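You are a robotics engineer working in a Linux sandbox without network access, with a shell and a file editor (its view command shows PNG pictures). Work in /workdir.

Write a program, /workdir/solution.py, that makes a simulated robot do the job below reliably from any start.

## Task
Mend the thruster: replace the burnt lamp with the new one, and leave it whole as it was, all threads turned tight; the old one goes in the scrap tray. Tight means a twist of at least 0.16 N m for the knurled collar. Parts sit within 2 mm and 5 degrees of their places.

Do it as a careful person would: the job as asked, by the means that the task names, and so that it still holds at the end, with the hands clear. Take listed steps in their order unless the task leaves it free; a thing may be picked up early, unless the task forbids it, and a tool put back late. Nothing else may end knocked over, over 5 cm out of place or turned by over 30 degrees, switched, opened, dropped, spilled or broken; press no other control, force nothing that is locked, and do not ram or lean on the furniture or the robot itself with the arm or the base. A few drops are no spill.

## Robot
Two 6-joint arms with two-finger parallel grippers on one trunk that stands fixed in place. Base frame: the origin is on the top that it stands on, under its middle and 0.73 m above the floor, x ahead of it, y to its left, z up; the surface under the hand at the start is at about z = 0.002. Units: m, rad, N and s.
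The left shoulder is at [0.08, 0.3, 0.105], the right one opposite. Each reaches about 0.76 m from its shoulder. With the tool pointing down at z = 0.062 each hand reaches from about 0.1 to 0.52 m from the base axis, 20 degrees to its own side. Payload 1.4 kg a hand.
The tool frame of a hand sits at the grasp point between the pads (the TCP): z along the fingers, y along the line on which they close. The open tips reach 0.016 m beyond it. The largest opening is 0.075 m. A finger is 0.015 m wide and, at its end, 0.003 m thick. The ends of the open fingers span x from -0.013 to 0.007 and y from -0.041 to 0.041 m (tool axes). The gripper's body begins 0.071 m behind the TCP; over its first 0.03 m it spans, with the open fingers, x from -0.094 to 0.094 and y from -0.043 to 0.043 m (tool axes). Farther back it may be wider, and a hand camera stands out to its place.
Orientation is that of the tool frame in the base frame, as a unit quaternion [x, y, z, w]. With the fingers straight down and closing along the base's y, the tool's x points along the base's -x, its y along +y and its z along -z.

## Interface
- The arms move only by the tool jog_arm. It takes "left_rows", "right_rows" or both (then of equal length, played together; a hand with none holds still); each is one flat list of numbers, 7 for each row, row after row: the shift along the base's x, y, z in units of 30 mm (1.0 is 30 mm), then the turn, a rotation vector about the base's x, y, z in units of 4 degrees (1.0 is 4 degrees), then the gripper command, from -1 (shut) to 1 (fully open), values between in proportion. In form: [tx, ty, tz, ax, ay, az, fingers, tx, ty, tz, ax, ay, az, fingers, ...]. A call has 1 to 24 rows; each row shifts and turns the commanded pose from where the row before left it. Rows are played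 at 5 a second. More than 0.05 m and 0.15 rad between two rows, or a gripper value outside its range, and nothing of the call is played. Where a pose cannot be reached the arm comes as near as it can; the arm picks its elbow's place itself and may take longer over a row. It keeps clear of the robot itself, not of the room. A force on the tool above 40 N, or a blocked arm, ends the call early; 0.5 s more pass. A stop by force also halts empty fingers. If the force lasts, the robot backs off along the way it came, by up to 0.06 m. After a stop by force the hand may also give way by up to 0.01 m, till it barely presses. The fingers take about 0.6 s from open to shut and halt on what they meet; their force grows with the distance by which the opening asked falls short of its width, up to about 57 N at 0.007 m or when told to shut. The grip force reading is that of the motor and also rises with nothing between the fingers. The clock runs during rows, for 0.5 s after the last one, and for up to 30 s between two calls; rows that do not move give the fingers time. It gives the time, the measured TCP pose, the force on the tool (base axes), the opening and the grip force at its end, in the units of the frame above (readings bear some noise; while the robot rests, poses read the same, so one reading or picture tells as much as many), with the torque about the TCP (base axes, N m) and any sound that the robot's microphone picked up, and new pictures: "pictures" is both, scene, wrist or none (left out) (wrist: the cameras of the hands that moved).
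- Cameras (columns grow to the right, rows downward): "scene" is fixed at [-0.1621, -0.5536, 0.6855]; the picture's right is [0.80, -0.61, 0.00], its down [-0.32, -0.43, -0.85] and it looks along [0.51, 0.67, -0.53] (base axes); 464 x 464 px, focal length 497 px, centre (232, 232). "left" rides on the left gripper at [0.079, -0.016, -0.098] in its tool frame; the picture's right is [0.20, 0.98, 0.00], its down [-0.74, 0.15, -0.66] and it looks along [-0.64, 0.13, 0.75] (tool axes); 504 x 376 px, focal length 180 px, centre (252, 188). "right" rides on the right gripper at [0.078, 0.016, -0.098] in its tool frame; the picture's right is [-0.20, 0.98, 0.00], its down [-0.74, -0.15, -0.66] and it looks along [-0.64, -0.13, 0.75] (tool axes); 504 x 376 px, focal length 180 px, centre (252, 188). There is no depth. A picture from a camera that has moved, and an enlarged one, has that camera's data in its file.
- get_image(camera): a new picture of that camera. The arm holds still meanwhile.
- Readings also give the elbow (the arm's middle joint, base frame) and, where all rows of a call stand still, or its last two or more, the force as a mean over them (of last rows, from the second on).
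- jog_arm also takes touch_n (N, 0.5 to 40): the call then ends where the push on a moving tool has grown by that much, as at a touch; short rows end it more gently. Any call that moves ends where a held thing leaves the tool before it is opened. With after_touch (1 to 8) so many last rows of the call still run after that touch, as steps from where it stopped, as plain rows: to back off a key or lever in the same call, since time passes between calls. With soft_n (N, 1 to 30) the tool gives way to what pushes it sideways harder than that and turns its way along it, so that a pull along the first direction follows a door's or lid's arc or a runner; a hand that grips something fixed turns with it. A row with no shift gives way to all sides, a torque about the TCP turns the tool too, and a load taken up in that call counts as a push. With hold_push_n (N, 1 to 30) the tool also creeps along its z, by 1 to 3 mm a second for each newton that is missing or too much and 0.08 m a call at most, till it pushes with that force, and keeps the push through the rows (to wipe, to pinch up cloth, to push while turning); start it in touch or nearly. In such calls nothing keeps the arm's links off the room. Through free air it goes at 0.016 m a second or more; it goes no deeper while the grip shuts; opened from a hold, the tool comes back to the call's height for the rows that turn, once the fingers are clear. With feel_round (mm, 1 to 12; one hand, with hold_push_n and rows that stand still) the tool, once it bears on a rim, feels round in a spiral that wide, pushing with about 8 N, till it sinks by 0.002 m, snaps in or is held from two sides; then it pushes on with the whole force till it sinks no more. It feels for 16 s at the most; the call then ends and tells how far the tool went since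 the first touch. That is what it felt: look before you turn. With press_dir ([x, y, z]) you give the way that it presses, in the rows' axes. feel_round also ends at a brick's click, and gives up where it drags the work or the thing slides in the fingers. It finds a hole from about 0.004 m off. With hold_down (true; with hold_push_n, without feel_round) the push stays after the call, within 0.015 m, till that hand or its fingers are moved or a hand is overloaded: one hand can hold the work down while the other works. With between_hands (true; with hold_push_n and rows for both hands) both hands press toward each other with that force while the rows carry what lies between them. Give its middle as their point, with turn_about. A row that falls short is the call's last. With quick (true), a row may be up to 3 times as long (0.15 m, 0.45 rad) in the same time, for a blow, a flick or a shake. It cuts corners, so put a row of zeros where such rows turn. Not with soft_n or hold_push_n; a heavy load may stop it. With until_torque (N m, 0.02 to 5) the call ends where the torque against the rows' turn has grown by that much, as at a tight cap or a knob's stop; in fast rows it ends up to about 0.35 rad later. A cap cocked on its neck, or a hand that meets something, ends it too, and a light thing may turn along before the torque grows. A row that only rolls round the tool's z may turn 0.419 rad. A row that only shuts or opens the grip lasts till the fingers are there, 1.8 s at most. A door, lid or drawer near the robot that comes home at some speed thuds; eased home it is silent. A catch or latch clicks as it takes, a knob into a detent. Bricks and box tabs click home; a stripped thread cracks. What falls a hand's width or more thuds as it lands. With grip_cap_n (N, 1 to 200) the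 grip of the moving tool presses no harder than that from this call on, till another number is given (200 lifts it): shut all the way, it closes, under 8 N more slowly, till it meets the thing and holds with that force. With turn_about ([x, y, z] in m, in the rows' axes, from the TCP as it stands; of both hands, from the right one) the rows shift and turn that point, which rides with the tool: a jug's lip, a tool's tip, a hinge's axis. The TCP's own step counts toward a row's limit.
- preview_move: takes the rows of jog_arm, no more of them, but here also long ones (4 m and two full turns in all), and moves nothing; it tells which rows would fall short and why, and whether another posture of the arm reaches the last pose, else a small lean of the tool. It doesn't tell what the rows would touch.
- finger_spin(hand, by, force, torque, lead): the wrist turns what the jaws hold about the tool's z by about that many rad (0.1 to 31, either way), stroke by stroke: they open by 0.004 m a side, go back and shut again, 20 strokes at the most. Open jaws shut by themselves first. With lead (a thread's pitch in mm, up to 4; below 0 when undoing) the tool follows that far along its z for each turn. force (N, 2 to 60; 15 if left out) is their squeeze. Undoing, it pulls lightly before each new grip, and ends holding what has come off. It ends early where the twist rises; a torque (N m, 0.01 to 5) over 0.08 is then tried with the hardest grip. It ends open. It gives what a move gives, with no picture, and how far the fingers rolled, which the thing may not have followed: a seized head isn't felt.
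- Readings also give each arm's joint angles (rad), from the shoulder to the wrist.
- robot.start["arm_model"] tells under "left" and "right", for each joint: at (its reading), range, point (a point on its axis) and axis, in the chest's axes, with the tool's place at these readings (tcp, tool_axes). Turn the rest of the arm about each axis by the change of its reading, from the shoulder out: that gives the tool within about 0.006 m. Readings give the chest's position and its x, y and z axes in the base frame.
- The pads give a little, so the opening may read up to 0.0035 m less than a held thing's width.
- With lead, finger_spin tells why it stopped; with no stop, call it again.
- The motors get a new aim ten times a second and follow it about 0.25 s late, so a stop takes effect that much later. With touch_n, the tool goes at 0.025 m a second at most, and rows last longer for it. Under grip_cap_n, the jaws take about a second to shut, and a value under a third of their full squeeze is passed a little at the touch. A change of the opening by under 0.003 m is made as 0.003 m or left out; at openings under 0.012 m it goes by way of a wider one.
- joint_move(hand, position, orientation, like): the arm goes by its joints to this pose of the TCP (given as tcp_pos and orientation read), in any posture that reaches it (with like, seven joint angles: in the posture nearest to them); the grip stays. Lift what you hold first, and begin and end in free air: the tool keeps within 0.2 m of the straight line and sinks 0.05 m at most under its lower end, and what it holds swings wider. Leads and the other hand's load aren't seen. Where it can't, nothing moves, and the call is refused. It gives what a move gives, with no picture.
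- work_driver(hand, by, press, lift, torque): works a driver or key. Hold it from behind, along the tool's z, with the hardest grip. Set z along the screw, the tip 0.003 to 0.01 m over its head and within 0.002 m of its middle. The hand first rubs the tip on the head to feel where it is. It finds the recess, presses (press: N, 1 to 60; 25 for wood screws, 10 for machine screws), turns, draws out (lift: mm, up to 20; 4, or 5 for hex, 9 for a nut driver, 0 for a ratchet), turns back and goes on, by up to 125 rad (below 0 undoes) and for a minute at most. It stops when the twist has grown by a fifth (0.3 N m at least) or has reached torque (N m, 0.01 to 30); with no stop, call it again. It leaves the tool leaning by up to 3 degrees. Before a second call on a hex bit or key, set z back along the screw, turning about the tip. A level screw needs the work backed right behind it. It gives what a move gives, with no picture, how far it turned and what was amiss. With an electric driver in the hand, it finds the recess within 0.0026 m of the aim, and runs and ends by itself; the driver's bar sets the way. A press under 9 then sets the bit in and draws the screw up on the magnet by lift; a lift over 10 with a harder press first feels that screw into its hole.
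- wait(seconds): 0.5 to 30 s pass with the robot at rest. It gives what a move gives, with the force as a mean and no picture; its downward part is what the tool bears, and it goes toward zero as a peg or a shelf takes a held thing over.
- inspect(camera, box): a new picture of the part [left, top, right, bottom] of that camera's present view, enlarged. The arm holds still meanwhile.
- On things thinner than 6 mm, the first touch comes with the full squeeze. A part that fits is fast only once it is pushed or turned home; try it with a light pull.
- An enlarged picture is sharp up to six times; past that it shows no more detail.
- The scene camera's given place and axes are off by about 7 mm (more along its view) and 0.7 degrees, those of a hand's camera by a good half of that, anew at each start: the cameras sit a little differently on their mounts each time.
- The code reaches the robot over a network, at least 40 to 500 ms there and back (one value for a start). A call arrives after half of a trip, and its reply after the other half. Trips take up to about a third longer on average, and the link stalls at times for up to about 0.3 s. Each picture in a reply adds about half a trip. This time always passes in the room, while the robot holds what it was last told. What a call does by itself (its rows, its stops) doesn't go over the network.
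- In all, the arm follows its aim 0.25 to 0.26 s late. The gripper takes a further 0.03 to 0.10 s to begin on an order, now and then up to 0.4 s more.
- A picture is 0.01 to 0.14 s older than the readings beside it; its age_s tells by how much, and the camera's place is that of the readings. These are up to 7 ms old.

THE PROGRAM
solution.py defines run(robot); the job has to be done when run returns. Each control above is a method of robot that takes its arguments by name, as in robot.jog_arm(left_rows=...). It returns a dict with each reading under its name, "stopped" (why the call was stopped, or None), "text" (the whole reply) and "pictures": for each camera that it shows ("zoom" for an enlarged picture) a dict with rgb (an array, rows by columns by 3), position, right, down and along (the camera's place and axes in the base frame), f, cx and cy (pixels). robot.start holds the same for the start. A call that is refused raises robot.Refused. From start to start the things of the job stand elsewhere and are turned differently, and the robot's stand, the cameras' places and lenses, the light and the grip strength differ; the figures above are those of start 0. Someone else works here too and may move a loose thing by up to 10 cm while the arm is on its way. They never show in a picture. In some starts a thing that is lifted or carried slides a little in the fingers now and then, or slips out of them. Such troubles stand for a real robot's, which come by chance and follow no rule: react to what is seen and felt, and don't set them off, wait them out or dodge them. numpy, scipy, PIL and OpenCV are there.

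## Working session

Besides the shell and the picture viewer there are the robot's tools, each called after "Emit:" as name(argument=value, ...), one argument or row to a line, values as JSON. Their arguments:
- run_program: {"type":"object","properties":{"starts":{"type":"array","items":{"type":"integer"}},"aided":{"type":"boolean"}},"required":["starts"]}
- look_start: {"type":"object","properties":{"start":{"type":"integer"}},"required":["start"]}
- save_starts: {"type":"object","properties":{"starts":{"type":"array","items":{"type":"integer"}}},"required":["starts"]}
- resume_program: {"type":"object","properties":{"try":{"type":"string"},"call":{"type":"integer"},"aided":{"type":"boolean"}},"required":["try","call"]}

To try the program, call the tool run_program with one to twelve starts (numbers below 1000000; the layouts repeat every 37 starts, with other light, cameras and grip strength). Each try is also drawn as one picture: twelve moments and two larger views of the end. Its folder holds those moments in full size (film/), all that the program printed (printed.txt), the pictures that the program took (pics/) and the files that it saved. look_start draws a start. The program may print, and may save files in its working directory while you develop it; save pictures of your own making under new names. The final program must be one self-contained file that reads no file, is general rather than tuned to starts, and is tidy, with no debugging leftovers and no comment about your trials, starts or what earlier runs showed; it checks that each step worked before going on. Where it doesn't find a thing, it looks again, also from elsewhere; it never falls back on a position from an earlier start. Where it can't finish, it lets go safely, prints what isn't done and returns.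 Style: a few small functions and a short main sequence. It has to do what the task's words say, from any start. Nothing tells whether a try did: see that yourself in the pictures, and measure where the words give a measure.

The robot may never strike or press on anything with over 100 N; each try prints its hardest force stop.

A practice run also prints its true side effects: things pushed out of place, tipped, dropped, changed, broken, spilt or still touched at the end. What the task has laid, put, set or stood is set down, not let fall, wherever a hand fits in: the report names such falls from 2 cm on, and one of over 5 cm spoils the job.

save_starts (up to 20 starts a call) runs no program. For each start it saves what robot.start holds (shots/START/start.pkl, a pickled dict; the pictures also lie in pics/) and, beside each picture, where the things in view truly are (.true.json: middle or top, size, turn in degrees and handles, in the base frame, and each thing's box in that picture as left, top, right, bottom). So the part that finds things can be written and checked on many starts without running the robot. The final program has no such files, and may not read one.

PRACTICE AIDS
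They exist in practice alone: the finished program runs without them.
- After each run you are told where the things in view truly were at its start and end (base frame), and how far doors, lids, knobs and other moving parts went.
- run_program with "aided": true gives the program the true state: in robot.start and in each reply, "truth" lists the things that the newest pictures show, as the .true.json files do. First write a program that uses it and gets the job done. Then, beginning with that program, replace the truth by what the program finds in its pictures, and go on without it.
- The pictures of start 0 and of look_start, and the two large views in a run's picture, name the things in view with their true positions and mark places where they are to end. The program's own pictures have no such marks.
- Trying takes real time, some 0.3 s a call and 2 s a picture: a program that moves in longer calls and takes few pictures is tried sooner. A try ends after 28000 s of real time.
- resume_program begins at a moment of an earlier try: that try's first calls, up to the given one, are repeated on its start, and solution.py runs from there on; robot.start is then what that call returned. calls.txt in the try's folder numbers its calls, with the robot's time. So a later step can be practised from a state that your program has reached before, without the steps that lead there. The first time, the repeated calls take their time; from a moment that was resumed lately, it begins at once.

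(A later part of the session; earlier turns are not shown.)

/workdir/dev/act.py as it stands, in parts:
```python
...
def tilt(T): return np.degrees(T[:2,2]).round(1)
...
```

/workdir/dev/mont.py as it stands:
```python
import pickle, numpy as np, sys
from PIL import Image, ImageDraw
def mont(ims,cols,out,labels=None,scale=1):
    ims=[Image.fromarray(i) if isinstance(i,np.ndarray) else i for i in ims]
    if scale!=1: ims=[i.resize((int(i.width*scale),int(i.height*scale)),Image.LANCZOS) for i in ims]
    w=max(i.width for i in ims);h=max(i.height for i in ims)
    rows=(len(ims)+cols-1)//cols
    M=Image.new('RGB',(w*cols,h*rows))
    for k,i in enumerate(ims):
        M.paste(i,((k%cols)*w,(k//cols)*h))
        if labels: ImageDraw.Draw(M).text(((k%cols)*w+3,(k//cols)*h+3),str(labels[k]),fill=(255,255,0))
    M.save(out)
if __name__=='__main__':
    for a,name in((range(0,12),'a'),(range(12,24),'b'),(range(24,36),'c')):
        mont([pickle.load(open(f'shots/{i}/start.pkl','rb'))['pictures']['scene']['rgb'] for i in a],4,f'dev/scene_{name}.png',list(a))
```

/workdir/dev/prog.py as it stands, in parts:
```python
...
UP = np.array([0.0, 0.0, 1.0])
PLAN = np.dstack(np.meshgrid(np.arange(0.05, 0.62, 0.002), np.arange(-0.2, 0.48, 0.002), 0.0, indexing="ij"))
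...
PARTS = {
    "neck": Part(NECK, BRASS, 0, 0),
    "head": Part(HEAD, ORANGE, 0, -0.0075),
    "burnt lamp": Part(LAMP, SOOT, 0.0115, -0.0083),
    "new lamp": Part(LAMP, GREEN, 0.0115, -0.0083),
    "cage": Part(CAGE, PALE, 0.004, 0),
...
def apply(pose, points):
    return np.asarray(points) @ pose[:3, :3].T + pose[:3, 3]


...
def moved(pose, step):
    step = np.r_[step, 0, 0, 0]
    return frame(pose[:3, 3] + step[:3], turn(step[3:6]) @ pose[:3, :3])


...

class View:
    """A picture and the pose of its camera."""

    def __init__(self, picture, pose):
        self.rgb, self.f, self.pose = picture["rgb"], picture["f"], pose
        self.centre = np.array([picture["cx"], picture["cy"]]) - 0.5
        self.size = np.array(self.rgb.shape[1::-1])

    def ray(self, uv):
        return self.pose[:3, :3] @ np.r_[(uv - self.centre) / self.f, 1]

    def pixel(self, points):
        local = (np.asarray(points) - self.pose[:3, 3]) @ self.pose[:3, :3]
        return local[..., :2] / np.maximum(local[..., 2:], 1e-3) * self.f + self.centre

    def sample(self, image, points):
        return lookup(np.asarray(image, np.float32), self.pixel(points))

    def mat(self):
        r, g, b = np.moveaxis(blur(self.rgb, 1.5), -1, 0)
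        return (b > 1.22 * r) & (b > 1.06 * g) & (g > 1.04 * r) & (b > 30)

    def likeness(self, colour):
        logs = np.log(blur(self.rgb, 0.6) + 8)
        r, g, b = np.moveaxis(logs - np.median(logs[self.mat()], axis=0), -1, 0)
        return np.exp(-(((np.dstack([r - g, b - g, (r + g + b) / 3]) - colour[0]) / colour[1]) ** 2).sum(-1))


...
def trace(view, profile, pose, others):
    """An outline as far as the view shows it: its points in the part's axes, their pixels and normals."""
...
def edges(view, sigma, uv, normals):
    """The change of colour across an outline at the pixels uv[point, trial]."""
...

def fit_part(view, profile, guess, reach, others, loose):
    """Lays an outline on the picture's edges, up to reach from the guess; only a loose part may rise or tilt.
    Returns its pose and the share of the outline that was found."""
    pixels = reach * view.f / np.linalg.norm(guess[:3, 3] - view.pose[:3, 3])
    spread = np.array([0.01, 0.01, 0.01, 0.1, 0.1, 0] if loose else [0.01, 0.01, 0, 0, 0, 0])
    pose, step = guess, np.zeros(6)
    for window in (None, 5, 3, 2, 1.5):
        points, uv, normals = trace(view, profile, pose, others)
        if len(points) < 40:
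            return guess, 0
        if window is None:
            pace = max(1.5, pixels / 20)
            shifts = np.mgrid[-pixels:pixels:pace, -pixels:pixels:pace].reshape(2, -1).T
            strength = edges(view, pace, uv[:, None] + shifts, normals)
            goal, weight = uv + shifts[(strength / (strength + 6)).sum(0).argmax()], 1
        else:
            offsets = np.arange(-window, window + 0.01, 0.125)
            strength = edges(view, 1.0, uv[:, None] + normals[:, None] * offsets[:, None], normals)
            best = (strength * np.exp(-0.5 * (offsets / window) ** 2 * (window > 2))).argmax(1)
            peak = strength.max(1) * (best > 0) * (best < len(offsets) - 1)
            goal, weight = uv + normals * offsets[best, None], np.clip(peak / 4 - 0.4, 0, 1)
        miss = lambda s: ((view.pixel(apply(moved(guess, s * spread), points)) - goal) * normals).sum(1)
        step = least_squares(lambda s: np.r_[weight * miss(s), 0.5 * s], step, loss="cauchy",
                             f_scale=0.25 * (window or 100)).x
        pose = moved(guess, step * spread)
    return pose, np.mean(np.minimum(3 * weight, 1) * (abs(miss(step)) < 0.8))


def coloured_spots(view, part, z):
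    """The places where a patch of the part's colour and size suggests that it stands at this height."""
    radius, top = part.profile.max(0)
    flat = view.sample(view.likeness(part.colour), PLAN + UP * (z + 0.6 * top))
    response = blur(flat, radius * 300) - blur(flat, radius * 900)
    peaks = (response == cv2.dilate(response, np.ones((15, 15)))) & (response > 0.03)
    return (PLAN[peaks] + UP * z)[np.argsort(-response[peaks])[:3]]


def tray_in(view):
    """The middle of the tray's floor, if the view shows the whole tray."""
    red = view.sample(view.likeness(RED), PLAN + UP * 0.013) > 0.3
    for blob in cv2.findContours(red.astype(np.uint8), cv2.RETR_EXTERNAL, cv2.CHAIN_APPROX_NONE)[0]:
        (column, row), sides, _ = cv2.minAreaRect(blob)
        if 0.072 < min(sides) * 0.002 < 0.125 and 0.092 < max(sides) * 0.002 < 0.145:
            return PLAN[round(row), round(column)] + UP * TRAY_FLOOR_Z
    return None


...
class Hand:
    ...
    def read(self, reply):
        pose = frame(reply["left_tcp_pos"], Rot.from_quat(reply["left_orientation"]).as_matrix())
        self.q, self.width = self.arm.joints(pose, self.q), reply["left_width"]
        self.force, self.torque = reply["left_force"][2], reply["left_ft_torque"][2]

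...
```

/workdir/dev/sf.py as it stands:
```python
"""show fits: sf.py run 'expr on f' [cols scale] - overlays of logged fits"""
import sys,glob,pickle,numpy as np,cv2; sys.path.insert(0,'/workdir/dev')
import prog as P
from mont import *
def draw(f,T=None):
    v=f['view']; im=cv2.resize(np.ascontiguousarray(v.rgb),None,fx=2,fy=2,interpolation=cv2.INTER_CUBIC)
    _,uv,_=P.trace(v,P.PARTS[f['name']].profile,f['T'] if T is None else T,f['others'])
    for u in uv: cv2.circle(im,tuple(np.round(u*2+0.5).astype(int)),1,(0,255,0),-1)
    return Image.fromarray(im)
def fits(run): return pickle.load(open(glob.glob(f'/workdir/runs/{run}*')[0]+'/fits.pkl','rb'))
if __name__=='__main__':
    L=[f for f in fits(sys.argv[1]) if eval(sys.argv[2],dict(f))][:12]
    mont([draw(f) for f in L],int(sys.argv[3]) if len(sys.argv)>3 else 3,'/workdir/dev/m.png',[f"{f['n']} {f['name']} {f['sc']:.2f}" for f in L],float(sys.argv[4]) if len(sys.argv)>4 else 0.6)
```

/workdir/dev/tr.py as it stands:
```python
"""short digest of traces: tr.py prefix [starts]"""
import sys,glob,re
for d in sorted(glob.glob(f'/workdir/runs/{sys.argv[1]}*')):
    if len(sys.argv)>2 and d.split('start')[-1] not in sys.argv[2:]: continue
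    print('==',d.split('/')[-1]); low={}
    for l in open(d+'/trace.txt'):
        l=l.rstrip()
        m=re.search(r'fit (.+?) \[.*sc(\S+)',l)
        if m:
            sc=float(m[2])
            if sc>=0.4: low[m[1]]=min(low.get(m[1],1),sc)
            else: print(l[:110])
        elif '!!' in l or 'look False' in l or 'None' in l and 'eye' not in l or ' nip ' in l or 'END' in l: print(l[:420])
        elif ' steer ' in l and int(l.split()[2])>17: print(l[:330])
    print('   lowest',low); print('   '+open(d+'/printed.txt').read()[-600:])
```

View /workdir/dev/m.png

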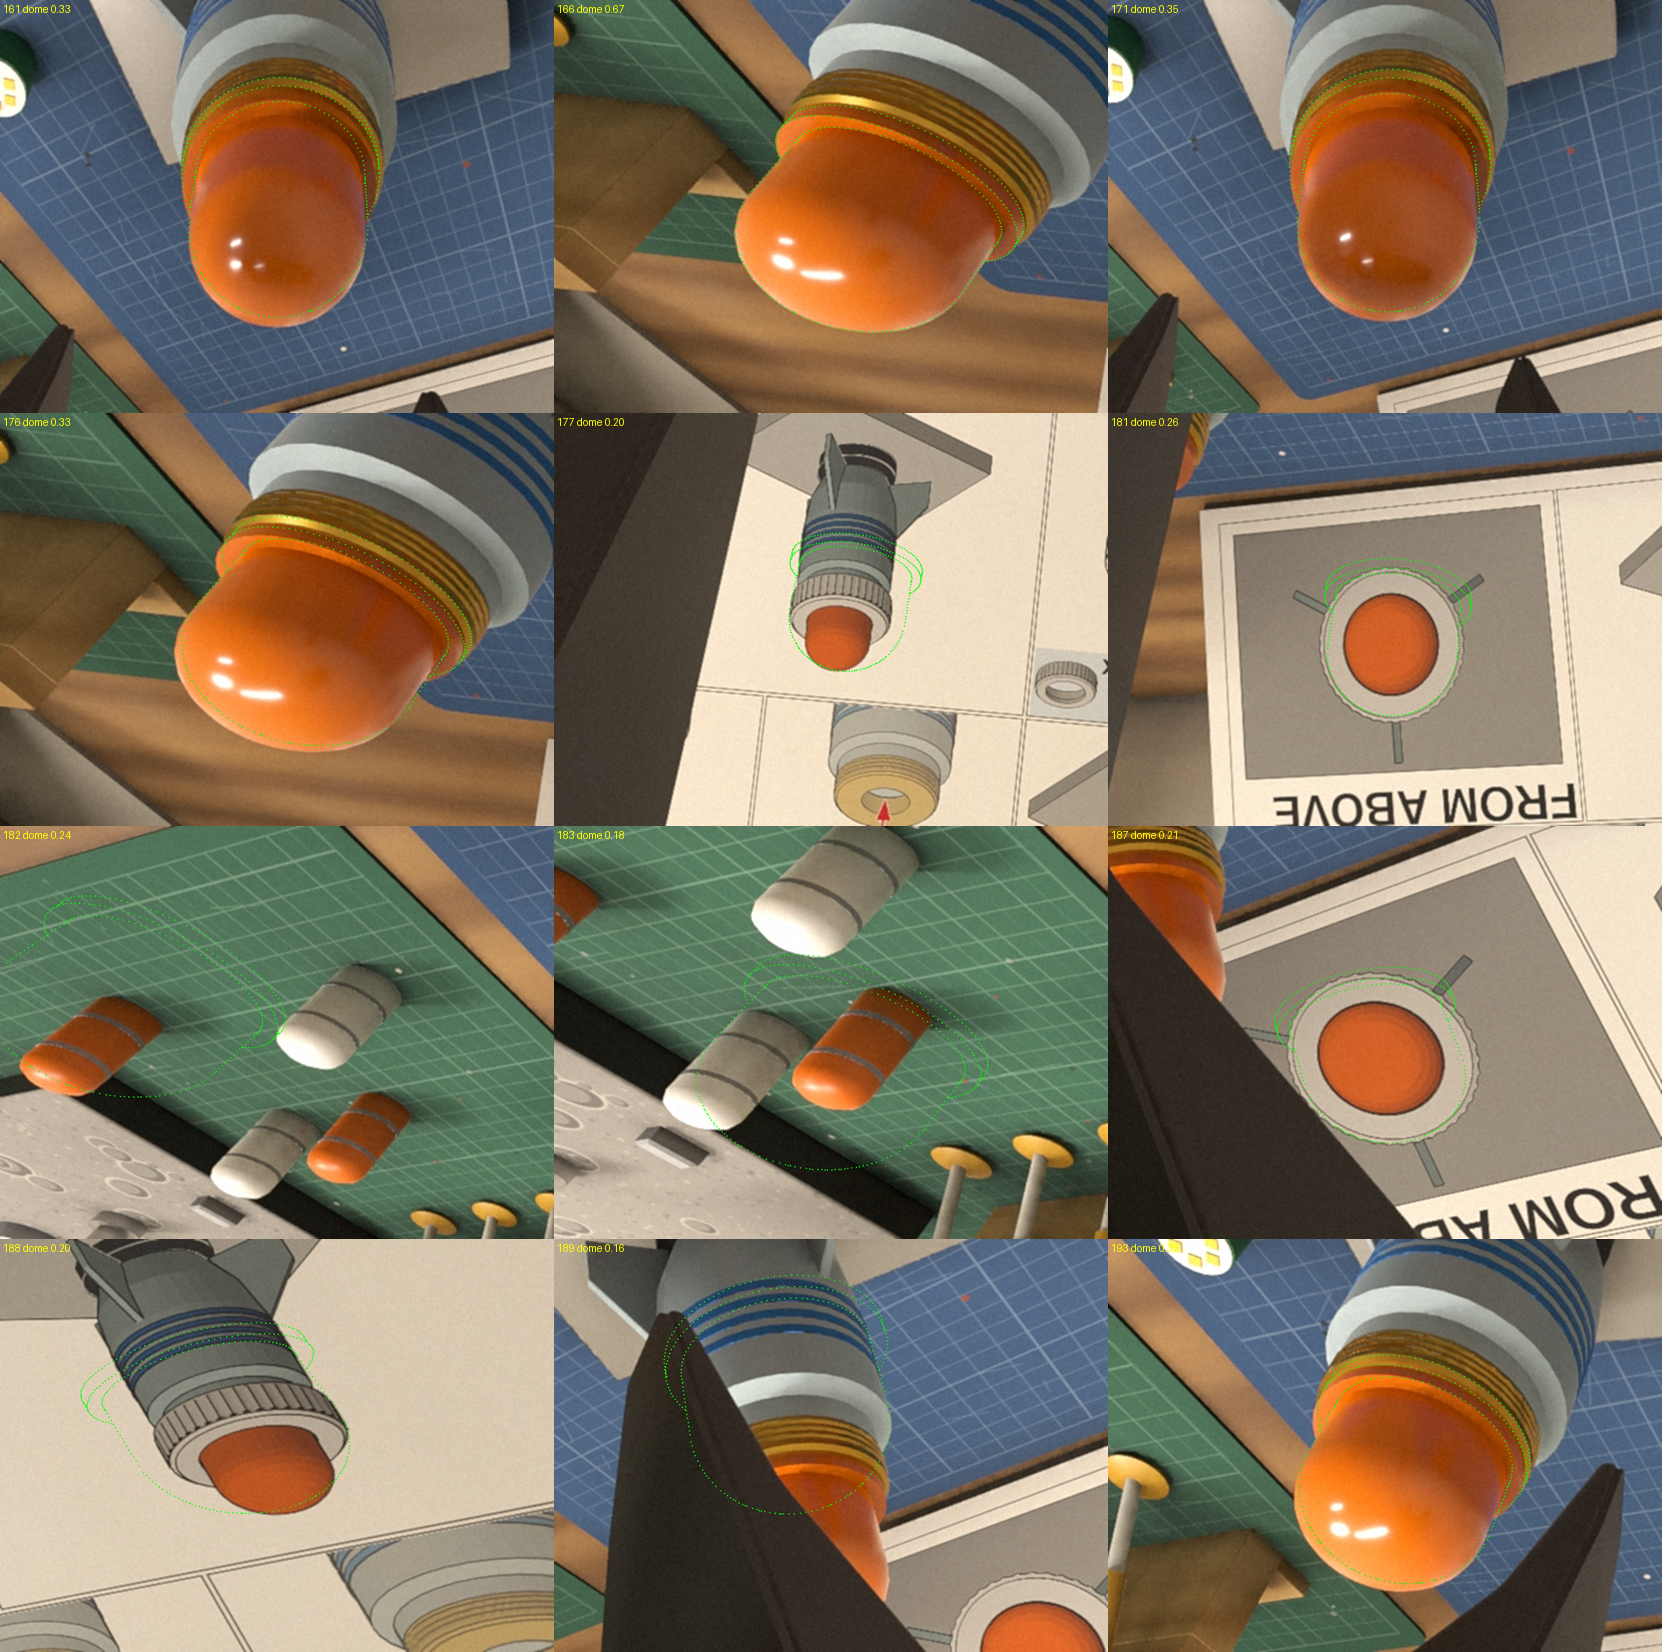

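```bash
cd /workdir && python3 - <<'E'
s=open('dev/prog.py').read()
a=s.index('def fit_part('); b=s.index('def coloured_spots(')
s=s[:a]+'''def snap(view, profile, guess, shift, others, loose):
    """Shifts an outline by so many pixels and draws it onto the nearest edges; only a loose part may rise or tilt.
    Returns its pose and the share of the outline that was found."""
    spread = np.array([0.01, 0.01, 0.01, 0.1, 0.1, 0] if loose else [0.01, 0.01, 0, 0, 0, 0])
    pose, step = guess, np.zeros(6)
    for window in (None, 5, 3, 2, 1.5):
        points, uv, normals = trace(view, profile, pose, others)
        if len(points) < 40:
            return guess, 0
        goal, weight = uv + shift, 1
        if window:
            offsets = np.arange(-window, window + 0.01, 0.125)
            strength = edges(view, 1.0, uv[:, None] + normals[:, None] * offsets[:, None], normals)
            best = (strength * np.exp(-0.5 * (offsets / window) ** 2 * (window > 2))).argmax(1)
            peak = strength.max(1) * (best > 0) * (best < len(offsets) - 1)
            goal, weight = uv + normals * offsets[best, None], np.clip(peak / 4 - 0.4, 0, 1)
        miss = lambda s: ((view.pixel(apply(moved(guess, s * spread), points)) - goal) * normals).sum(1)
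        step = least_squares(lambda s: np.r_[weight * miss(s), 0.5 * s], step, loss="cauchy",
                             f_scale=0.25 * (window or 100)).x
        pose = moved(guess, step * spread)
    return pose, np.mean(np.minimum(3 * weight, 1) * (abs(miss(step)) < 0.8))


def fit_part(view, profile, guess, reach, others, loose):
    """The best of the places within reach of the guess at which a part's outline meets the picture's edges."""
    points, uv, normals = trace(view, profile, guess, others)
    if len(points) < 40:
        return guess, 0
    pixels = reach * view.f / np.linalg.norm(guess[:3, 3] - view.pose[:3, 3])
    pace = max(1.5, pixels / 24)
    shifts = np.moveaxis(np.mgrid[-pixels:pixels:pace, -pixels:pixels:pace], 0, -1)
    strength = edges(view, pace, uv[:, None] + shifts.reshape(-1, 2), normals)
    match = (strength / (strength + 6)).sum(0).reshape(shifts.shape[:2])
    return max((snap(view, profile, guess, shift, others, loose) for shift in peaks(match, shifts, 5, 0.7 * match.max())),
               key=lambda fit: fit[1], default=(guess, 0))


'''+s[b:]
old=s[s.index('    peaks = (response =='):s.index('def tray_in(')]
s=s.replace(old,'''    return peaks(response, PLAN + UP * z, 15, 0.03)


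''')
s=s.replace('''class View:''','''def peaks(values, places, spacing, least):
    """The places of the three highest peaks, the highest first."""
    top = (values == cv2.dilate(values, np.ones((spacing, spacing)))) & (values > least)
    return places[top][np.argsort(-values[top])[:3]]


class View:''')
open('dev/prog.py','w').write(s)
E
cat > dev/rf.py <<'E'
"""refit logged fits: rf.py run 'expr'"""
import sys,time; sys.path.insert(0,'/workdir/dev')
from sf import *
np.set_printoptions(precision=1,suppress=True)
for run in sys.argv[1].split(','):
  for f in fits(run):
    if not eval(sys.argv[2],dict(f)): continue
    t=time.time(); T,sc=P.fit_part(f['view'],P.PARTS[f['name']].profile,f['guess'],f['reach'],f['others'],f['loose'])
    d=(T[:3,3]-f['T'][:3,3])*1e3
    if abs(sc-f['sc'])>0.03 or (sc>0.4 and np.abs(d).max()>0.2): print(f['n'],f['name'],f"{f['sc']:.2f}->{sc:.2f}",T[:3,3]*1e3,d,f'{time.time()-t:.2f}s')
E
time python3 dev/rf.py 022,023 True
```

```text
258 burnt lamp 0.58->0.63 [352.8  78.7 105.7] [-0.  0.  0.] 0.13s
274 burnt lamp 0.58->0.54 [354.2  78.1 142. ] [-0.2  0.1  0.5] 0.15s
361 cage 0.48->0.59 [472.1 148.5  30.9] [-0.7  0.   0.8] 0.13s
161 dome 0.33->0.70 [354.   77.2 114. ] [ 2.4 -1.3  0. ] 0.44s
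171 dome 0.35->0.69 [354.1  77.1 114. ] [ 2.6 -1.3  0. ] 0.48s
176 dome 0.33->0.68 [354.   77.3 114. ] [ 2.6 -3.   0. ] 0.47s
177 dome 0.20->0.27 [509.4 234.6 114. ] [-3.2  0.6  0. ] 0.41s
189 dome 0.16->0.26 [308.2  96.9 114. ] [ 5.1 -4.6  0. ] 0.56s
194 dome 0.29->0.21 [471.3 113.6 114. ] [-0.9 -0.3  0. ] 0.70s
195 dome 0.15->0.20 [301.8 -39.5 114. ] [-0.4  1.   0. ] 0.55s
199 dome 0.08->0.21 [480.1 141.  114. ] [-0.4  9.7  0. ] 0.56s
203 dome 0.31->0.66 [354.3  77.  114. ] [ 3.4 -2.9  0. ] 0.59s
204 dome 0.16->0.20 [432.5 137.1 114. ] [-11.9   5.    0. ] 0.72s
205 dome 0.15->0.19 [512.5 224.7 114. ] [-39.2   5.2   0. ] 0.55s
211 dome 0.16->0.19 [215.8 -50.6 114. ] [ 1.4 -3.8  0. ] 0.66s
215 dome 0.31->0.37 [344.5  79.5 114. ] [-6.5  1.2  0. ] 0.59s
222 dome 0.21->0.24 [432.2  85.1 114. ] [ 0.3 -1.   0. ] 0.61s
223 dome 0.19->0.23 [235.4 -79.8 114. ] [-18.   -6.8   0. ] 0.55s
227 dome 0.37->0.85 [353.8  77.1 114. ] [ 2.2 -2.   0. ] 0.56s
real	0m32.533s
user	0m29.666s
sys	0m4.110s
```

```bash
cd /workdir && python3 - <<'E'
s=open('dev/prog.py').read()
a=s.index('def snap('); b=s.index('def coloured_spots(')
s=s[:a]+'''def snap(view, profile, guess, others, loose):
    """Draws an outline onto the nearest edges; only a loose part may rise or tilt.
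    Returns its pose and the share of the outline that was found."""
    spread = np.array([0.01, 0.01, 0.01, 0.1, 0.1, 0] if loose else [0.01, 0.01, 0, 0, 0, 0])
    pose, step = guess, np.zeros(6)
    for window in (5, 3, 2, 1.5):
        points, uv, normals = trace(view, profile, pose, others)
        if len(points) < 40:
            return guess, 0
        offsets = np.arange(-window, window + 0.01, 0.125)
        strength = edges(view, 1.0, uv[:, None] + normals[:, None] * offsets[:, None], normals)
        best = (strength * np.exp(-0.5 * (offsets / window) ** 2 * (window > 2))).argmax(1)
        peak = strength.max(1) * (best > 0) * (best < len(offsets) - 1)
        goal, weight = uv + normals * offsets[best, None], np.clip(peak / 4 - 0.4, 0, 1)
        miss = lambda s: ((view.pixel(apply(moved(guess, s * spread), points)) - goal) * normals).sum(1)
        step = least_squares(lambda s: np.r_[weight * miss(s), 0.5 * s], step, loss="cauchy", f_scale=0.25 * window).x
        pose = moved(guess, step * spread)
    return pose, np.mean(np.minimum(3 * weight, 1) * (abs(miss(step)) < 0.8))


def fit_part(view, profile, guess, reach, others, loose):
    """The best of the places within reach of the guess at which a part's outline meets the picture's edges."""
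    points, _, normals = trace(view, profile, guess, others)
    if len(points) < 40:
        return guess, 0
    ticks = np.linspace(-reach, reach, 49)
    shifts = np.dstack(np.meshgrid(ticks, ticks, 0))
    pace = max(1.5, reach / 24 * view.f / np.linalg.norm(guess[:3, 3] - view.pose[:3, 3]))
    strength = edges(view, pace, view.pixel(apply(guess, points)[:, None] + shifts.reshape(-1, 3)), normals)
    match = (strength / (strength + 6)).sum(0).reshape(49, 49)
    fits = [snap(view, profile, moved(guess, shift), others, loose) for shift in peaks(match, shifts, 5, 0.7 * match.max())]
    return max(fits, key=lambda fit: fit[1], default=(guess, 0))


'''+s[b:]
open('dev/prog.py','w').write(s)
E
time python3 dev/rf.py 022,023 True; grep 'fit dome \[35' runs/023_start0/trace.txt | cut -c1-80
```

```text
258 burnt lamp 0.58->0.63 [352.8  78.7 105.7] [-0.  0.  0.] 0.15s
274 burnt lamp 0.58->0.57 [354.6  77.9 141.3] [ 0.1 -0.1 -0.2] 0.19s
356 cage 0.48->0.57 [469.7 149.5  29.7] [-1.1  0.   1. ] 0.24s
161 dome 0.33->0.70 [354.   77.2 114. ] [ 2.4 -1.3  0. ] 0.51s
171 dome 0.35->0.69 [354.1  77.1 114. ] [ 2.6 -1.3  0. ] 0.50s
176 dome 0.33->0.68 [354.   77.3 114. ] [ 2.6 -3.   0. ] 0.38s
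181 dome 0.26->0.23 [443.3 121.5 114. ] [ 3.4 -1.7  0. ] 0.31s
183 dome 0.18->0.22 [251.7 -29.  114. ] [-14.6   6.1   0. ] 0.61s
187 dome 0.21->0.31 [433.1 102.1 114. ] [-2.6  1.8  0. ] 0.57s
189 dome 0.16->0.26 [308.2  96.9 114. ] [ 5.1 -4.6  0. ] 0.52s
193 dome 0.32->0.68 [354.   77.2 114. ] [ 1.9 -2.8  0. ] 0.62s
195 dome 0.15->0.25 [289.  -42.3 114. ] [-13.2  -1.8   0. ] 0.55s
199 dome 0.08->0.24 [480.9 140.3 114. ] [0.4 9.  0. ] 0.60s
203 dome 0.31->0.66 [354.3  77.  114. ] [ 3.4 -2.9  0. ] 0.71s
204 dome 0.16->0.22 [434.9 135.6 114. ] [-9.6  3.5  0. ] 0.64s
205 dome 0.15->0.19 [512.6 224.7 114. ] [-39.1   5.1   0. ] 0.62s
209 dome 0.35->0.66 [354.2  77.  114. ] [ 3.3 -1.8  0. ] 0.59s
211 dome 0.16->0.19 [207.6 -77.2 114. ] [ -6.9 -30.4   0. ] 0.57s
215 dome 0.31->0.67 [354.1  77.  114. ] [ 3.2 -1.2  0. ] 0.58s
217 dome 0.20->0.32 [527.1 207.7 114. ] [18.1  8.4  0. ] 0.56s
221 dome 0.34->0.69 [354.1  76.9 114. ] [ 3.4 -0.9  0. ] 0.64s
227 dome 0.37->0.85 [353.8  77.1 114. ] [ 2.2 -2.   0. ] 0.36s
228 dome 0.13->0.19 [479.8  94.9 114. ] [-7.1 10.5  0. ] 0.37s
233 dome 0.23->0.27 [457.7 143.9 114. ] [-1.  -0.5  0. ] 0.28s
[161]    fit dome [351.5  78.5 114. ] d[-1.5  0.2  0. ]  sc0.33 
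[166]    fit dome [354.3  77.  114. ] d[ 6.3 -5.   0. ]  sc0.67 
[171]    fit dome [351.5  78.4 114. ] d[-2.8  1.4  0. ]  sc0.35 
[176]    fit dome [351.4  80.4 114. ] d[ 5.4 -3.6  0. ]  sc0.33 
[193]    fit dome [352.1  80.  114. ] d[ 6.1 -6.   0. ]  sc0.32 
[203]    fit dome [350.9  79.8 114. ] d[ 4.9 -2.2  0. ]  sc0.31 
[209]    fit dome [350.9  78.8 114. ] d[ 6.9 -3.2  0. ]  sc0.35 
[215]    fit dome [350.9  78.2 114. ] d[ 6.9 -1.8  0. ]  sc0.31 
[221]    fit dome [350.6  77.8 114. ] d[ 4.6 -2.2  0. ]  sc0.34 
[227]    fit dome [351.6  79.1 114. ] d[ 1.6 -0.9  0. ]  sc0.37 
real	0m35.566s
user	0m31.775s
sys	0m4.939s
```

Emit:
run_program(
  starts=[0,1,24,30],
  aided=true,
)

```text
start 0: the program ran to its end; ended at 904 s after 607 calls; force stops 0; side effects: none; picture: runs/024_start0/film.png
truly, at the start (base frame, m): thruster body middle [0.353, 0.081, 0.058], turned -97.0 degrees; lamp middle [0.339, -0.018, 0.012], turned 142.0 degrees; thruster dome middle [0.353, 0.081, 0.132], turned -97.0 degrees; knurled collar middle [0.353, 0.081, 0.114], turned -97.0 degrees; scrap top [0.3, 0.283, 0.006], turned -90.0 degrees; landing leg middle [0.441, -0.263, 0.044], turned 180.0 degrees; landing leg middle [0.441, -0.219, 0.044], turned -180.0 degrees; white fuel tank middle [0.34, -0.262, 0.024], turned -90.0 degrees; orange fuel tank middle [0.34, -0.202, 0.024], turned -90.0 degrees; scrap tray middle [0.3, 0.283, 0.013], turned -90.0 degrees; landing leg middle [0.441, -0.175, 0.044], turned -180.0 degrees; moon base middle [0.37, -0.412, 0.037], turned -90.0 degrees; orange fuel tank middle [0.27, -0.262, 0.024], turned -90.0 degrees; landing leg middle [0.441, -0.131, 0.044], turned -180.0 degrees; leaflet middle [0.64, 0.198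, 0.133], turned -89.0 degrees; leaflet middle [0.644, -0.442, 0.133], turned -90.0 degrees
truly, at the end (base frame, m): thruster body middle [0.35, 0.081, 0.058], turned -99.0 degrees; thruster dome middle [0.35, 0.081, 0.132], turned -101.0 degrees; knurled collar middle [0.35, 0.081, 0.114], turned -48.0 degrees; burnt lamp middle [0.299, 0.282, 0.016], turned -63.0 degrees; scrap top [0.3, 0.283, 0.006], turned -90.0 degrees; landing leg middle [0.441, -0.263, 0.044], turned 180.0 degrees; landing leg middle [0.441, -0.219, 0.044], turned -180.0 degrees; white fuel tank middle [0.34, -0.262, 0.024], turned -90.0 degrees; orange fuel tank middle [0.34, -0.202, 0.024], turned -90.0 degrees; landing leg middle [0.441, -0.175, 0.044], turned -180.0 degrees; moon base middle [0.37, -0.412, 0.037], turned -90.0 degrees; orange fuel tank middle [0.27, -0.262, 0.024], turned -90.0 degrees; landing leg middle [0.441, -0.131, 0.044], turned -180.0 degrees; leaflet middle [0.644, -0.442, 0.133], turned -90.0 degrees; scrap tray middle [0.3, 0.283, 0.013], turned -90.0 degrees; leaflet middle [0.64, 0.198, 0.133], turned -89.0 degrees

start 1: the program ran to its end; ended at 426 s after 291 calls; force stops 0; side effects: none; picture: runs/024_start1/film.png
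truly, at the start (base frame, m): thruster body middle [0.427, 0.294, 0.058], turned -86.0 degrees; lamp middle [0.5, 0.148, 0.012], turned 115.0 degrees; thruster dome middle [0.427, 0.294, 0.132], turned -86.0 degrees; knurled collar middle [0.427, 0.294, 0.114], turned -86.0 degrees; scrap top [0.217, 0.087, 0.006], turned -150.0 degrees; landing leg middle [0.441, -0.213, 0.044], turned 180.0 degrees; moon base middle [0.37, -0.362, 0.037], turned -90.0 degrees; white fuel tank middle [0.34, -0.212, 0.024], turned -90.0 degrees; landing leg middle [0.441, -0.169, 0.044], turned -180.0 degrees; orange fuel tank middle [0.27, -0.212, 0.024], turned -90.0 degrees; orange fuel tank middle [0.34, -0.152, 0.024], turned -90.0 degrees; landing leg middle [0.441, -0.125, 0.044], turned -180.0 degrees; landing leg middle [0.441, -0.081, 0.044], turned -180.0 degrees; leaflet middle [0.64, 0.236, 0.133], turned -90.0 degrees; white fuel tank middle [0.28, -0.087, 0.024], turned -90.0 degrees; leaflet middle [0.644, -0.392, 0.133], turned -90.0 degrees
truly, at the end (base frame, m): thruster body middle [0.427, 0.294, 0.058], turned -86.0 degrees; lamp middle [0.5, 0.148, 0.012], turned 115.0 degrees; vane cage middle [0.3, 0.373, 0.013], turned -69.0 degrees; thruster dome middle [0.291, 0.283, 0.02], turned -90.0 degrees; knurled collar middle [0.39, 0.182, 0.01], turned -47.0 degrees; burnt lamp middle [0.22, 0.086, 0.016], turned -139.0 degrees; scrap top [0.217, 0.087, 0.006], turned -150.0 degrees; landing leg middle [0.441, -0.213, 0.044], turned 180.0 degrees; moon base middle [0.37, -0.362, 0.037], turned -90.0 degrees; white fuel tank middle [0.34, -0.212, 0.024], turned -90.0 degrees; landing leg middle [0.441, -0.169, 0.044], turned -180.0 degrees; orange fuel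 tank middle [0.27, -0.212, 0.024], turned -90.0 degrees; orange fuel tank middle [0.34, -0.152, 0.024], turned -90.0 degrees; landing leg middle [0.441, -0.125, 0.044], turned -180.0 degrees; scrap tray middle [0.217, 0.087, 0.013], turned -150.0 degrees; landing leg middle [0.441, -0.081, 0.044], turned -180.0 degrees
Can't put the new lamp in: a place is out of reach. Not done: put the new lamp in; put the cage back; put the dome back; screw the collar tight

start 24: the program ran to its end; ended at 1023 s after 629 calls; force stops 0; side effects: none; picture: runs/024_start24/film.png
truly, at the start (base frame, m): thruster body middle [0.314, 0.198, 0.058], turned -105.0 degrees; lamp middle [0.404, 0.184, 0.012], turned 155.0 degrees; thruster dome middle [0.314, 0.198, 0.132], turned -105.0 degrees; knurled collar middle [0.314, 0.198, 0.114], turned -105.0 degrees; scrap top [0.3, 0.383, 0.006], turned -90.0 degrees; moon base middle [0.37, -0.312, 0.037], turned -90.0 degrees; landing leg middle [0.441, -0.163, 0.044], turned 180.0 degrees; scrap tray middle [0.3, 0.383, 0.013], turned -90.0 degrees; white fuel tank middle [0.34, -0.162, 0.024], turned -90.0 degrees; landing leg middle [0.441, -0.119, 0.044], turned -180.0 degrees; orange fuel tank middle [0.34, -0.102, 0.024], turned -90.0 degrees; landing leg middle [0.441, -0.075, 0.044], turned -180.0 degrees; leaflet middle [0.639, 0.298, 0.133], turned -90.0 degrees; engine bell middle [0.27, -0.467, 0.017], turned -90.0 degrees; leaflet middle [0.644, -0.342, 0.133], turned -90.0 degrees; landing leg middle [0.441, -0.031, 0.044], turned -180.0 degrees
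truly, at the end (base frame, m): thruster body middle [0.31, 0.204, 0.058], turned -114.0 degrees; thruster dome middle [0.31, 0.204, 0.132], turned -107.0 degrees; knurled collar middle [0.31, 0.204, 0.114], turned -59.0 degrees; burnt lamp middle [0.302, 0.386, 0.016], turned -65.0 degrees; scrap top [0.3, 0.383, 0.006], turned -90.0 degrees; moon base middle [0.37, -0.312, 0.037], turned -90.0 degrees; landing leg middle [0.441, -0.163, 0.044], turned 180.0 degrees; white fuel tank middle [0.34, -0.162, 0.024], turned -90.0 degrees; landing leg middle [0.441, -0.119, 0.044], turned -180.0 degrees; orange fuel tank middle [0.34, -0.102, 0.024], turned -90.0 degrees; landing leg middle [0.441, -0.075, 0.044], turned -180.0 degrees; engine bell middle [0.27, -0.467, 0.017], turned -90.0 degrees; leaflet middle [0.644, -0.342, 0.133], turned -90.0 degrees; scrap tray middle [0.3, 0.383, 0.013], turned -90.0 degrees; landing leg middle [0.441, -0.031, 0.044], turned -180.0 degrees; white fuel tank middle [0.28, -0.037, 0.024], turned -90.0 degrees

start 30: the program ran to its end; ended at 464 s after 292 calls; force stops 0; side effects: none; picture: runs/024_start30/film.png
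truly, at the start (base frame, m): thruster body middle [0.339, 0.162, 0.058], turned -45.0 degrees; lamp middle [0.149, 0.247, 0.012], turned -7.0 degrees; thruster dome middle [0.339, 0.162, 0.132], turned -45.0 degrees; knurled collar middle [0.339, 0.162, 0.114], turned -45.0 degrees; scrap top [0.199, 0.12, 0.006], turned -3.0 degrees; landing leg middle [0.341, -0.213, 0.044], turned 180.0 degrees; landing leg middle [0.341, -0.169, 0.044], turned -180.0 degrees; leaflet middle [0.549, 0.23, 0.133], turned -90.0 degrees; leaflet middle [0.544, -0.392, 0.133], turned -90.0 degrees; moon base middle [0.27, -0.362, 0.037], turned -90.0 degrees; landing leg middle [0.341, -0.125, 0.044], turned -180.0 degrees; scrap tray middle [0.199, 0.12, 0.013], turned -3.0 degrees; white fuel tank middle [0.18, -0.087, 0.024], turned -90.0 degrees
truly, at the end (base frame, m): thruster body middle [0.339, 0.162, 0.058], turned -45.0 degrees; lamp middle [0.149, 0.247, 0.012], turned -7.0 degrees; vane cage middle [0.369, 0.374, 0.013], turned -8.0 degrees; thruster dome middle [0.28, 0.332, 0.02], turned -15.0 degrees; knurled collar middle [0.359, 0.283, 0.01], turned 30.0 degrees; burnt lamp middle [0.201, 0.118, 0.016], turned -67.0 degrees; scrap top [0.199, 0.12, 0.006], turned -3.0 degrees; landing leg middle [0.341, -0.213, 0.044], turned 180.0 degrees; landing leg middle [0.341, -0.169, 0.044], turned -180.0 degrees; leaflet middle [0.544, -0.392, 0.133], turned -90.0 degrees; moon base middle [0.27, -0.362, 0.037], turned -90.0 degrees; landing leg middle [0.341, -0.125, 0.044], turned -180.0 degrees; scrap tray middle [0.199, 0.12, 0.013], turned -3.0 degrees; white fuel tank middle [0.24, -0.212, 0.024], turned -90.0 degrees; landing leg middle [0.341, -0.081, 0.044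], turned -180.0 degrees; orange fuel tank middle [0.24, -0.152, 0.024], turned -90.0 degrees
Can't put the new lamp in: a place is out of reach. Not done: put the new lamp in; put the cage back; put the dome back; screw the collar tight
```

```bash
cd /workdir; python3 dev/tr.py 024; tail -5 runs/024_start1/trace.txt | cut -c1-200; tail -4 runs/024_start30/trace.txt | cut -c1-200
```

```text
== 024_start0
[273]    look False [0. 0. 0.] [0. 0. 0.] bias [ 0.2 -4.7  3.1 -2.9 -1.5 -1.5]
[331]    steer 19 left 0.3 (0.0,-0.5,4.3|1) (0.1,-0.1,1.6|-0) (0.2,-0.3,0.9|1) (0.3,-0.2,0.6|2) (0.1,-0.0,0.5|4) (0.2,-0.0,0.5|2) (0.0,-0.1,0.5|4) (0.4,0.1,0.5|2) (0.1,-0.1,0.5|4) (0.2,0.2,0.4|5) (0.0,-0.1,0.4|3) (-0.5,-0.6,0.3|4)
[426]    steer 20 left 1.1 (-0.3,0.4,5.1|0) (-0.4,0.0,3.2|0) (0.4,-0.2,2.8|0) (0.4,-0.3,1.3|1) (0.4,-0.2,1.3|3) (0.3,-0.2,1.2|5) (-0.1,-0.6,1.2|4) (0.1,-0.4,1.2|1) (0.2,-0.2,1.2|4) (-0.1,-0.7,1.1|5) (0.0,-0.5,1.1|4) (0.1,-0.3,1.1|4)
[479]    steer 24 left 0.7 (-0.1,0.4,6.3|0) (-0.6,0.2,3.8|-0) (-0.3,-0.3,3.3|-0) (-0.2,-0.5,1.8|-0) (0.3,-0.6,0.7|3) (0.3,-0.6,0.8|0) (0.2,-0.7,0.7|5) (0.5,-0.2,0.7|3) (0.5,-0.2,0.7|3) (0.4,-0.2,0.7|2) (0.4,-0.3,0.7|4) (0.4,-0.3,0.7|3)
[574]    nip False idle 0.05 0.08 -0.01 0.07 0.02 -0.02 0.01 0.01 0.01 0.06 0.05 0.06 0.02 0.06 0.04 0.01 0.04 0.05 0.03 0.05 0.03 0.06 0.02 0.01 0.09 0.05 0.03 0.02 0.04 0.03 thruster body[0.351, 0.08, 0.058]y-96t0 knurled collar[0.351, 0.08, 0.114]y27t0
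[603]    nip True idle 0.05 0.04 0.06 0.03 0.09 0.02 0.02 0.05 0.07 0.05 0.05 0.05 0.1 0.11 0.21 0.22 0.24 0.24 0.3 0.39 0.33 0.59 thruster body[0.35, 0.081, 0.058]y-99t0 knurled collar[0.35, 0.081, 0.114]y-48t0
[607] END real 460s elbow 0.3149 corner [584. 428.] thruster body[0.35, 0.081, 0.058]y-99t0 lamp[0.35, 0.082, 0.115]y108t0 thruster dome[0.35, 0.081, 0.132]y-101t0 knurled collar[0.35, 0.081, 0.114]y-48t0 burnt lamp[0.299, 0.282, 0.016]y-63t0 scrap tray[0.3, 0.283, 0.013]y-90t0
   lowest {'head': 0.59, 'new lamp': 0.54, 'collar': 0.65, 'dome': 0.64, 'cage': 0.44, 'burnt lamp': 0.51, 'neck': 0.54}
   
== 024_start1
[6]    fit new lamp [495.9 -52.7   2. ] d[ -4.1 -12.7   0. ]  sc0.30
[7]    tray None
[137]    look False [0. 0. 0.] [0. 0. 0.] bias [ 0.1 -1.5  1.4 -1.  -0.8 -1.3]
[228]    look False [0. 0. 0.] [0. 0. 0.] bias [-0.  -1.3  1.2 -0.6 -1.1 -1.2]
[291] END real 231s elbow 0.3212 corner [586. 478.] thruster body[0.427, 0.294, 0.058]y-86t0 lamp[0.5, 0.148, 0.012]y115t0 thruster dome[0.291, 0.283, 0.02]y-90t0 knurled collar[0.39, 0.182, 0.01]y-47t0 burnt lamp[0.22, 0.086, 0.016]y-139t0 scrap tray[0.217, 0.087, 0.013]y-150t0
   lowest {'head': 0.66, 'new lamp': 0.45, 'collar': 0.7, 'dome': 0.64, 'cage': 0.6, 'burnt lamp': 0.51}
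   Can't put the new lamp in: a place is out of reach. Not done: put the new lamp in; put the cage back; put the dome back; screw the collar tight

== 024_start24
[6]    fit new lamp [496.1 -18.1   2. ] d[-9.9  3.9  0. ]  sc0.37
[7]    fit new lamp [497.2  -4.3   2. ] d[ -6.8 -12.3   0. ]  sc0.32
[8]    fit new lamp [253.2  13.    2. ] d[9.2 3.  0. ]  sc0.18
[13]    fit new lamp [480.1  -4.5   2. ] d[  6.1 -14.5   0. ]  sc0.36
[14]    fit new lamp [504.7 -22.    2. ] d[ 0.7 -4.   0. ]  sc0.31
[19]    fit new lamp [232.4   6.8   2. ] d[12.4 -1.2  0. ]  sc0.30
[24]    fit new lamp [501.    9.8   2. ] d[-5.   1.8  0. ]  sc0.33
[353]    steer 18 left 0.5 (0.2,0.3,8.6|1) (0.6,-0.6,6.7|-1) (0.5,-0.4,3.4|0) (0.5,-0.4,1.2|0) (0.4,-0.5,0.8|2) (0.6,-0.6,0.6|4) (0.6,-0.6,0.7|4) (0.7,0.0,0.6|4) (0.6,-0.2,0.6|2) (0.5,-0.4,0.6|3) (0.5,-0.3,0.5|5) (0.5,-0.4,0.5|6)
[446]    steer 19 left 0.8 (0.0,-0.0,9.0|-0) (0.1,0.2,5.7|1) (-0.6,0.2,2.9|-0) (0.5,-0.4,1.8|1) (0.3,-0.9,1.3|3) (0.6,-0.4,1.1|3) (0.4,-0.8,1.0|2) (0.5,-0.5,0.9|5) (0.6,-0.2,0.9|3) (0.5,-0.6,0.8|5) (0.6,-0.1,0.8|5) (0.6,-0.2,0.8|5)
[498]    steer 23 left 1.6 (-0.2,-0.4,10.4|0) (0.5,0.3,8.5|-1) (-0.6,-0.2,4.7|0) (0.6,-0.3,2.4|-1) (-0.2,-1.5,1.6|3) (0.4,-0.5,1.7|4) (0.3,-0.4,1.7|2) (0.4,-0.4,1.6|5) (0.4,-0.3,1.6|5) (0.3,-0.3,1.6|3) (0.4,-0.3,1.6|6) (0.4,-0.3,1.6|5)
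[596]    nip False idle 0.04 0.02 0.05 0.06 0.02 0.06 0.05 0.05 0.03 0.07 0.07 0.07 0.04 0.04 0.06 0.06 0.07 0.02 0.05 0.04 -0.02 0.07 0.04 0.06 0.07 0.06 0.03 0.01 0.0 0.05 thruster body[0.314, 0.198, 0.058]y-104t0 knurled collar[0.314, 0.198, 0.114]y24t0
[625]    nip True idle 0.04 -0.03 0.05 0.03 0.06 0.05 0.09 0.04 0.01 0.05 0.02 0.01 0.06 0.12 0.12 0.23 0.18 0.26 0.26 0.28 0.23 0.44 0.52 thruster body[0.31, 0.204, 0.058]y-114t0 knurled collar[0.31, 0.204, 0.114]y-59t0
[629] END real 523s elbow 0.343 corner [588. 528.] thruster body[0.31, 0.204, 0.058]y-114t0 lamp[0.31, 0.204, 0.115]y-143t0 thruster dome[0.31, 0.204, 0.132]y-107t0 knurled collar[0.31, 0.204, 0.114]y-59t0 burnt lamp[0.302, 0.386, 0.016]y-65t0 scrap tray[0.3, 0.383, 0.013]y-90t0
   lowest {'head': 0.6, 'new lamp': 0.6, 'collar': 0.71, 'dome': 0.45, 'cage': 0.52, 'burnt lamp': 0.5, 'neck': 0.57}
   
== 024_start30
[6]    fit new lamp [384.3 -32.8   2. ] d[12.3  3.2  0. ]  sc0.22
[7]    fit new lamp [253.3 -33.7   2. ] d[9.3 0.3 0. ]  sc0.23
[7]    tray None
[151]    fit collar [369.5 278.5  20.4] d[-1.5 -1.1 -2.6] tilt[-1.1  1.7] sc0.37 hold[ 2.8 -0.6 22.9][-13.6   
[190]    look False [0. 0. 0.] [0. 0. 0.] bias [ 0.3 -0.4 -0.  -2.  -1.6 -1.7]
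[229]    fit cage [351.5 159.3 148. ] d[ 3.2  0.5 -1.4] tilt[-4.9  1.8] sc0.36 hold[-0.7  1.1 21.4][-9.9 -0.6]
[292] END real 254s elbow 0.3301 corner [496. 478.] thruster body[0.339, 0.162, 0.058]y-45t0 lamp[0.149, 0.247, 0.012]y-7t0 thruster dome[0.28, 0.332, 0.02]y-15t0 knurled collar[0.359, 0.283, 0.01]y30t0 burnt lamp[0.201, 0.118, 0.016]y-67t0 scrap tray[0.199, 0.12, 0.013]y-3t0
   lowest {'head': 0.61, 'new lamp': 0.4, 'collar': 0.71, 'dome': 0.71, 'cage': 0.51, 'burnt lamp': 0.54}
   Can't put the new lamp in: a place is out of reach. Not done: put the new lamp in; put the cage back; put the dome back; screw the collar tight

[285]    steer 7 left 0.3 (-1.0,-0.8,19.8|1) (-0.3,-1.0,13.9|1) (0.3,0.3,9.4|-1) (0.8,-0.5,5.0|0) (0.1,0.0,2.1|0) (0.4,0.0,0.3|2) (0.4,-0.1,0.3|4)
[286]   let_go burnt lamp w0.032 T0.04 burnt lamp[0.22, 0.086, 0.016]y-139t0
[289]    fit burnt lamp [220.3  82.9   6.5] d[-0.1  1.2  0. ]  sc0.67 
[289] STEP 5 put the new lamp in real 230s thruster body[0.427, 0.294, 0.058]y-86t0
[291] END real 231s elbow 0.3212 corner [586. 478.] thruster body[0.427, 0.294, 0.058]y-86t0 lamp[0.5, 0.148, 0.012]y115t0 thruster dome[0.291, 0.283, 0.02]y-90t0 knurled collar[0.39, 0.182, 0.01]y-47
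[287]   let_go burnt lamp w0.0317 T-0.02 burnt lamp[0.201, 0.118, 0.016]y-67t0
[290]    fit burnt lamp [211.8 115.    6.5] d[0.2 1.4 0. ]  sc0.64 
[290] STEP 5 put the new lamp in real 253s thruster body[0.339, 0.162, 0.058]y-45t0
[292] END real 254s elbow 0.3301 corner [496. 478.] thruster body[0.339, 0.162, 0.058]y-45t0 lamp[0.149, 0.247, 0.012]y-7t0 thruster dome[0.28, 0.332, 0.02]y-15t0 knurled collar[0.359, 0.283, 0.01]y30
```

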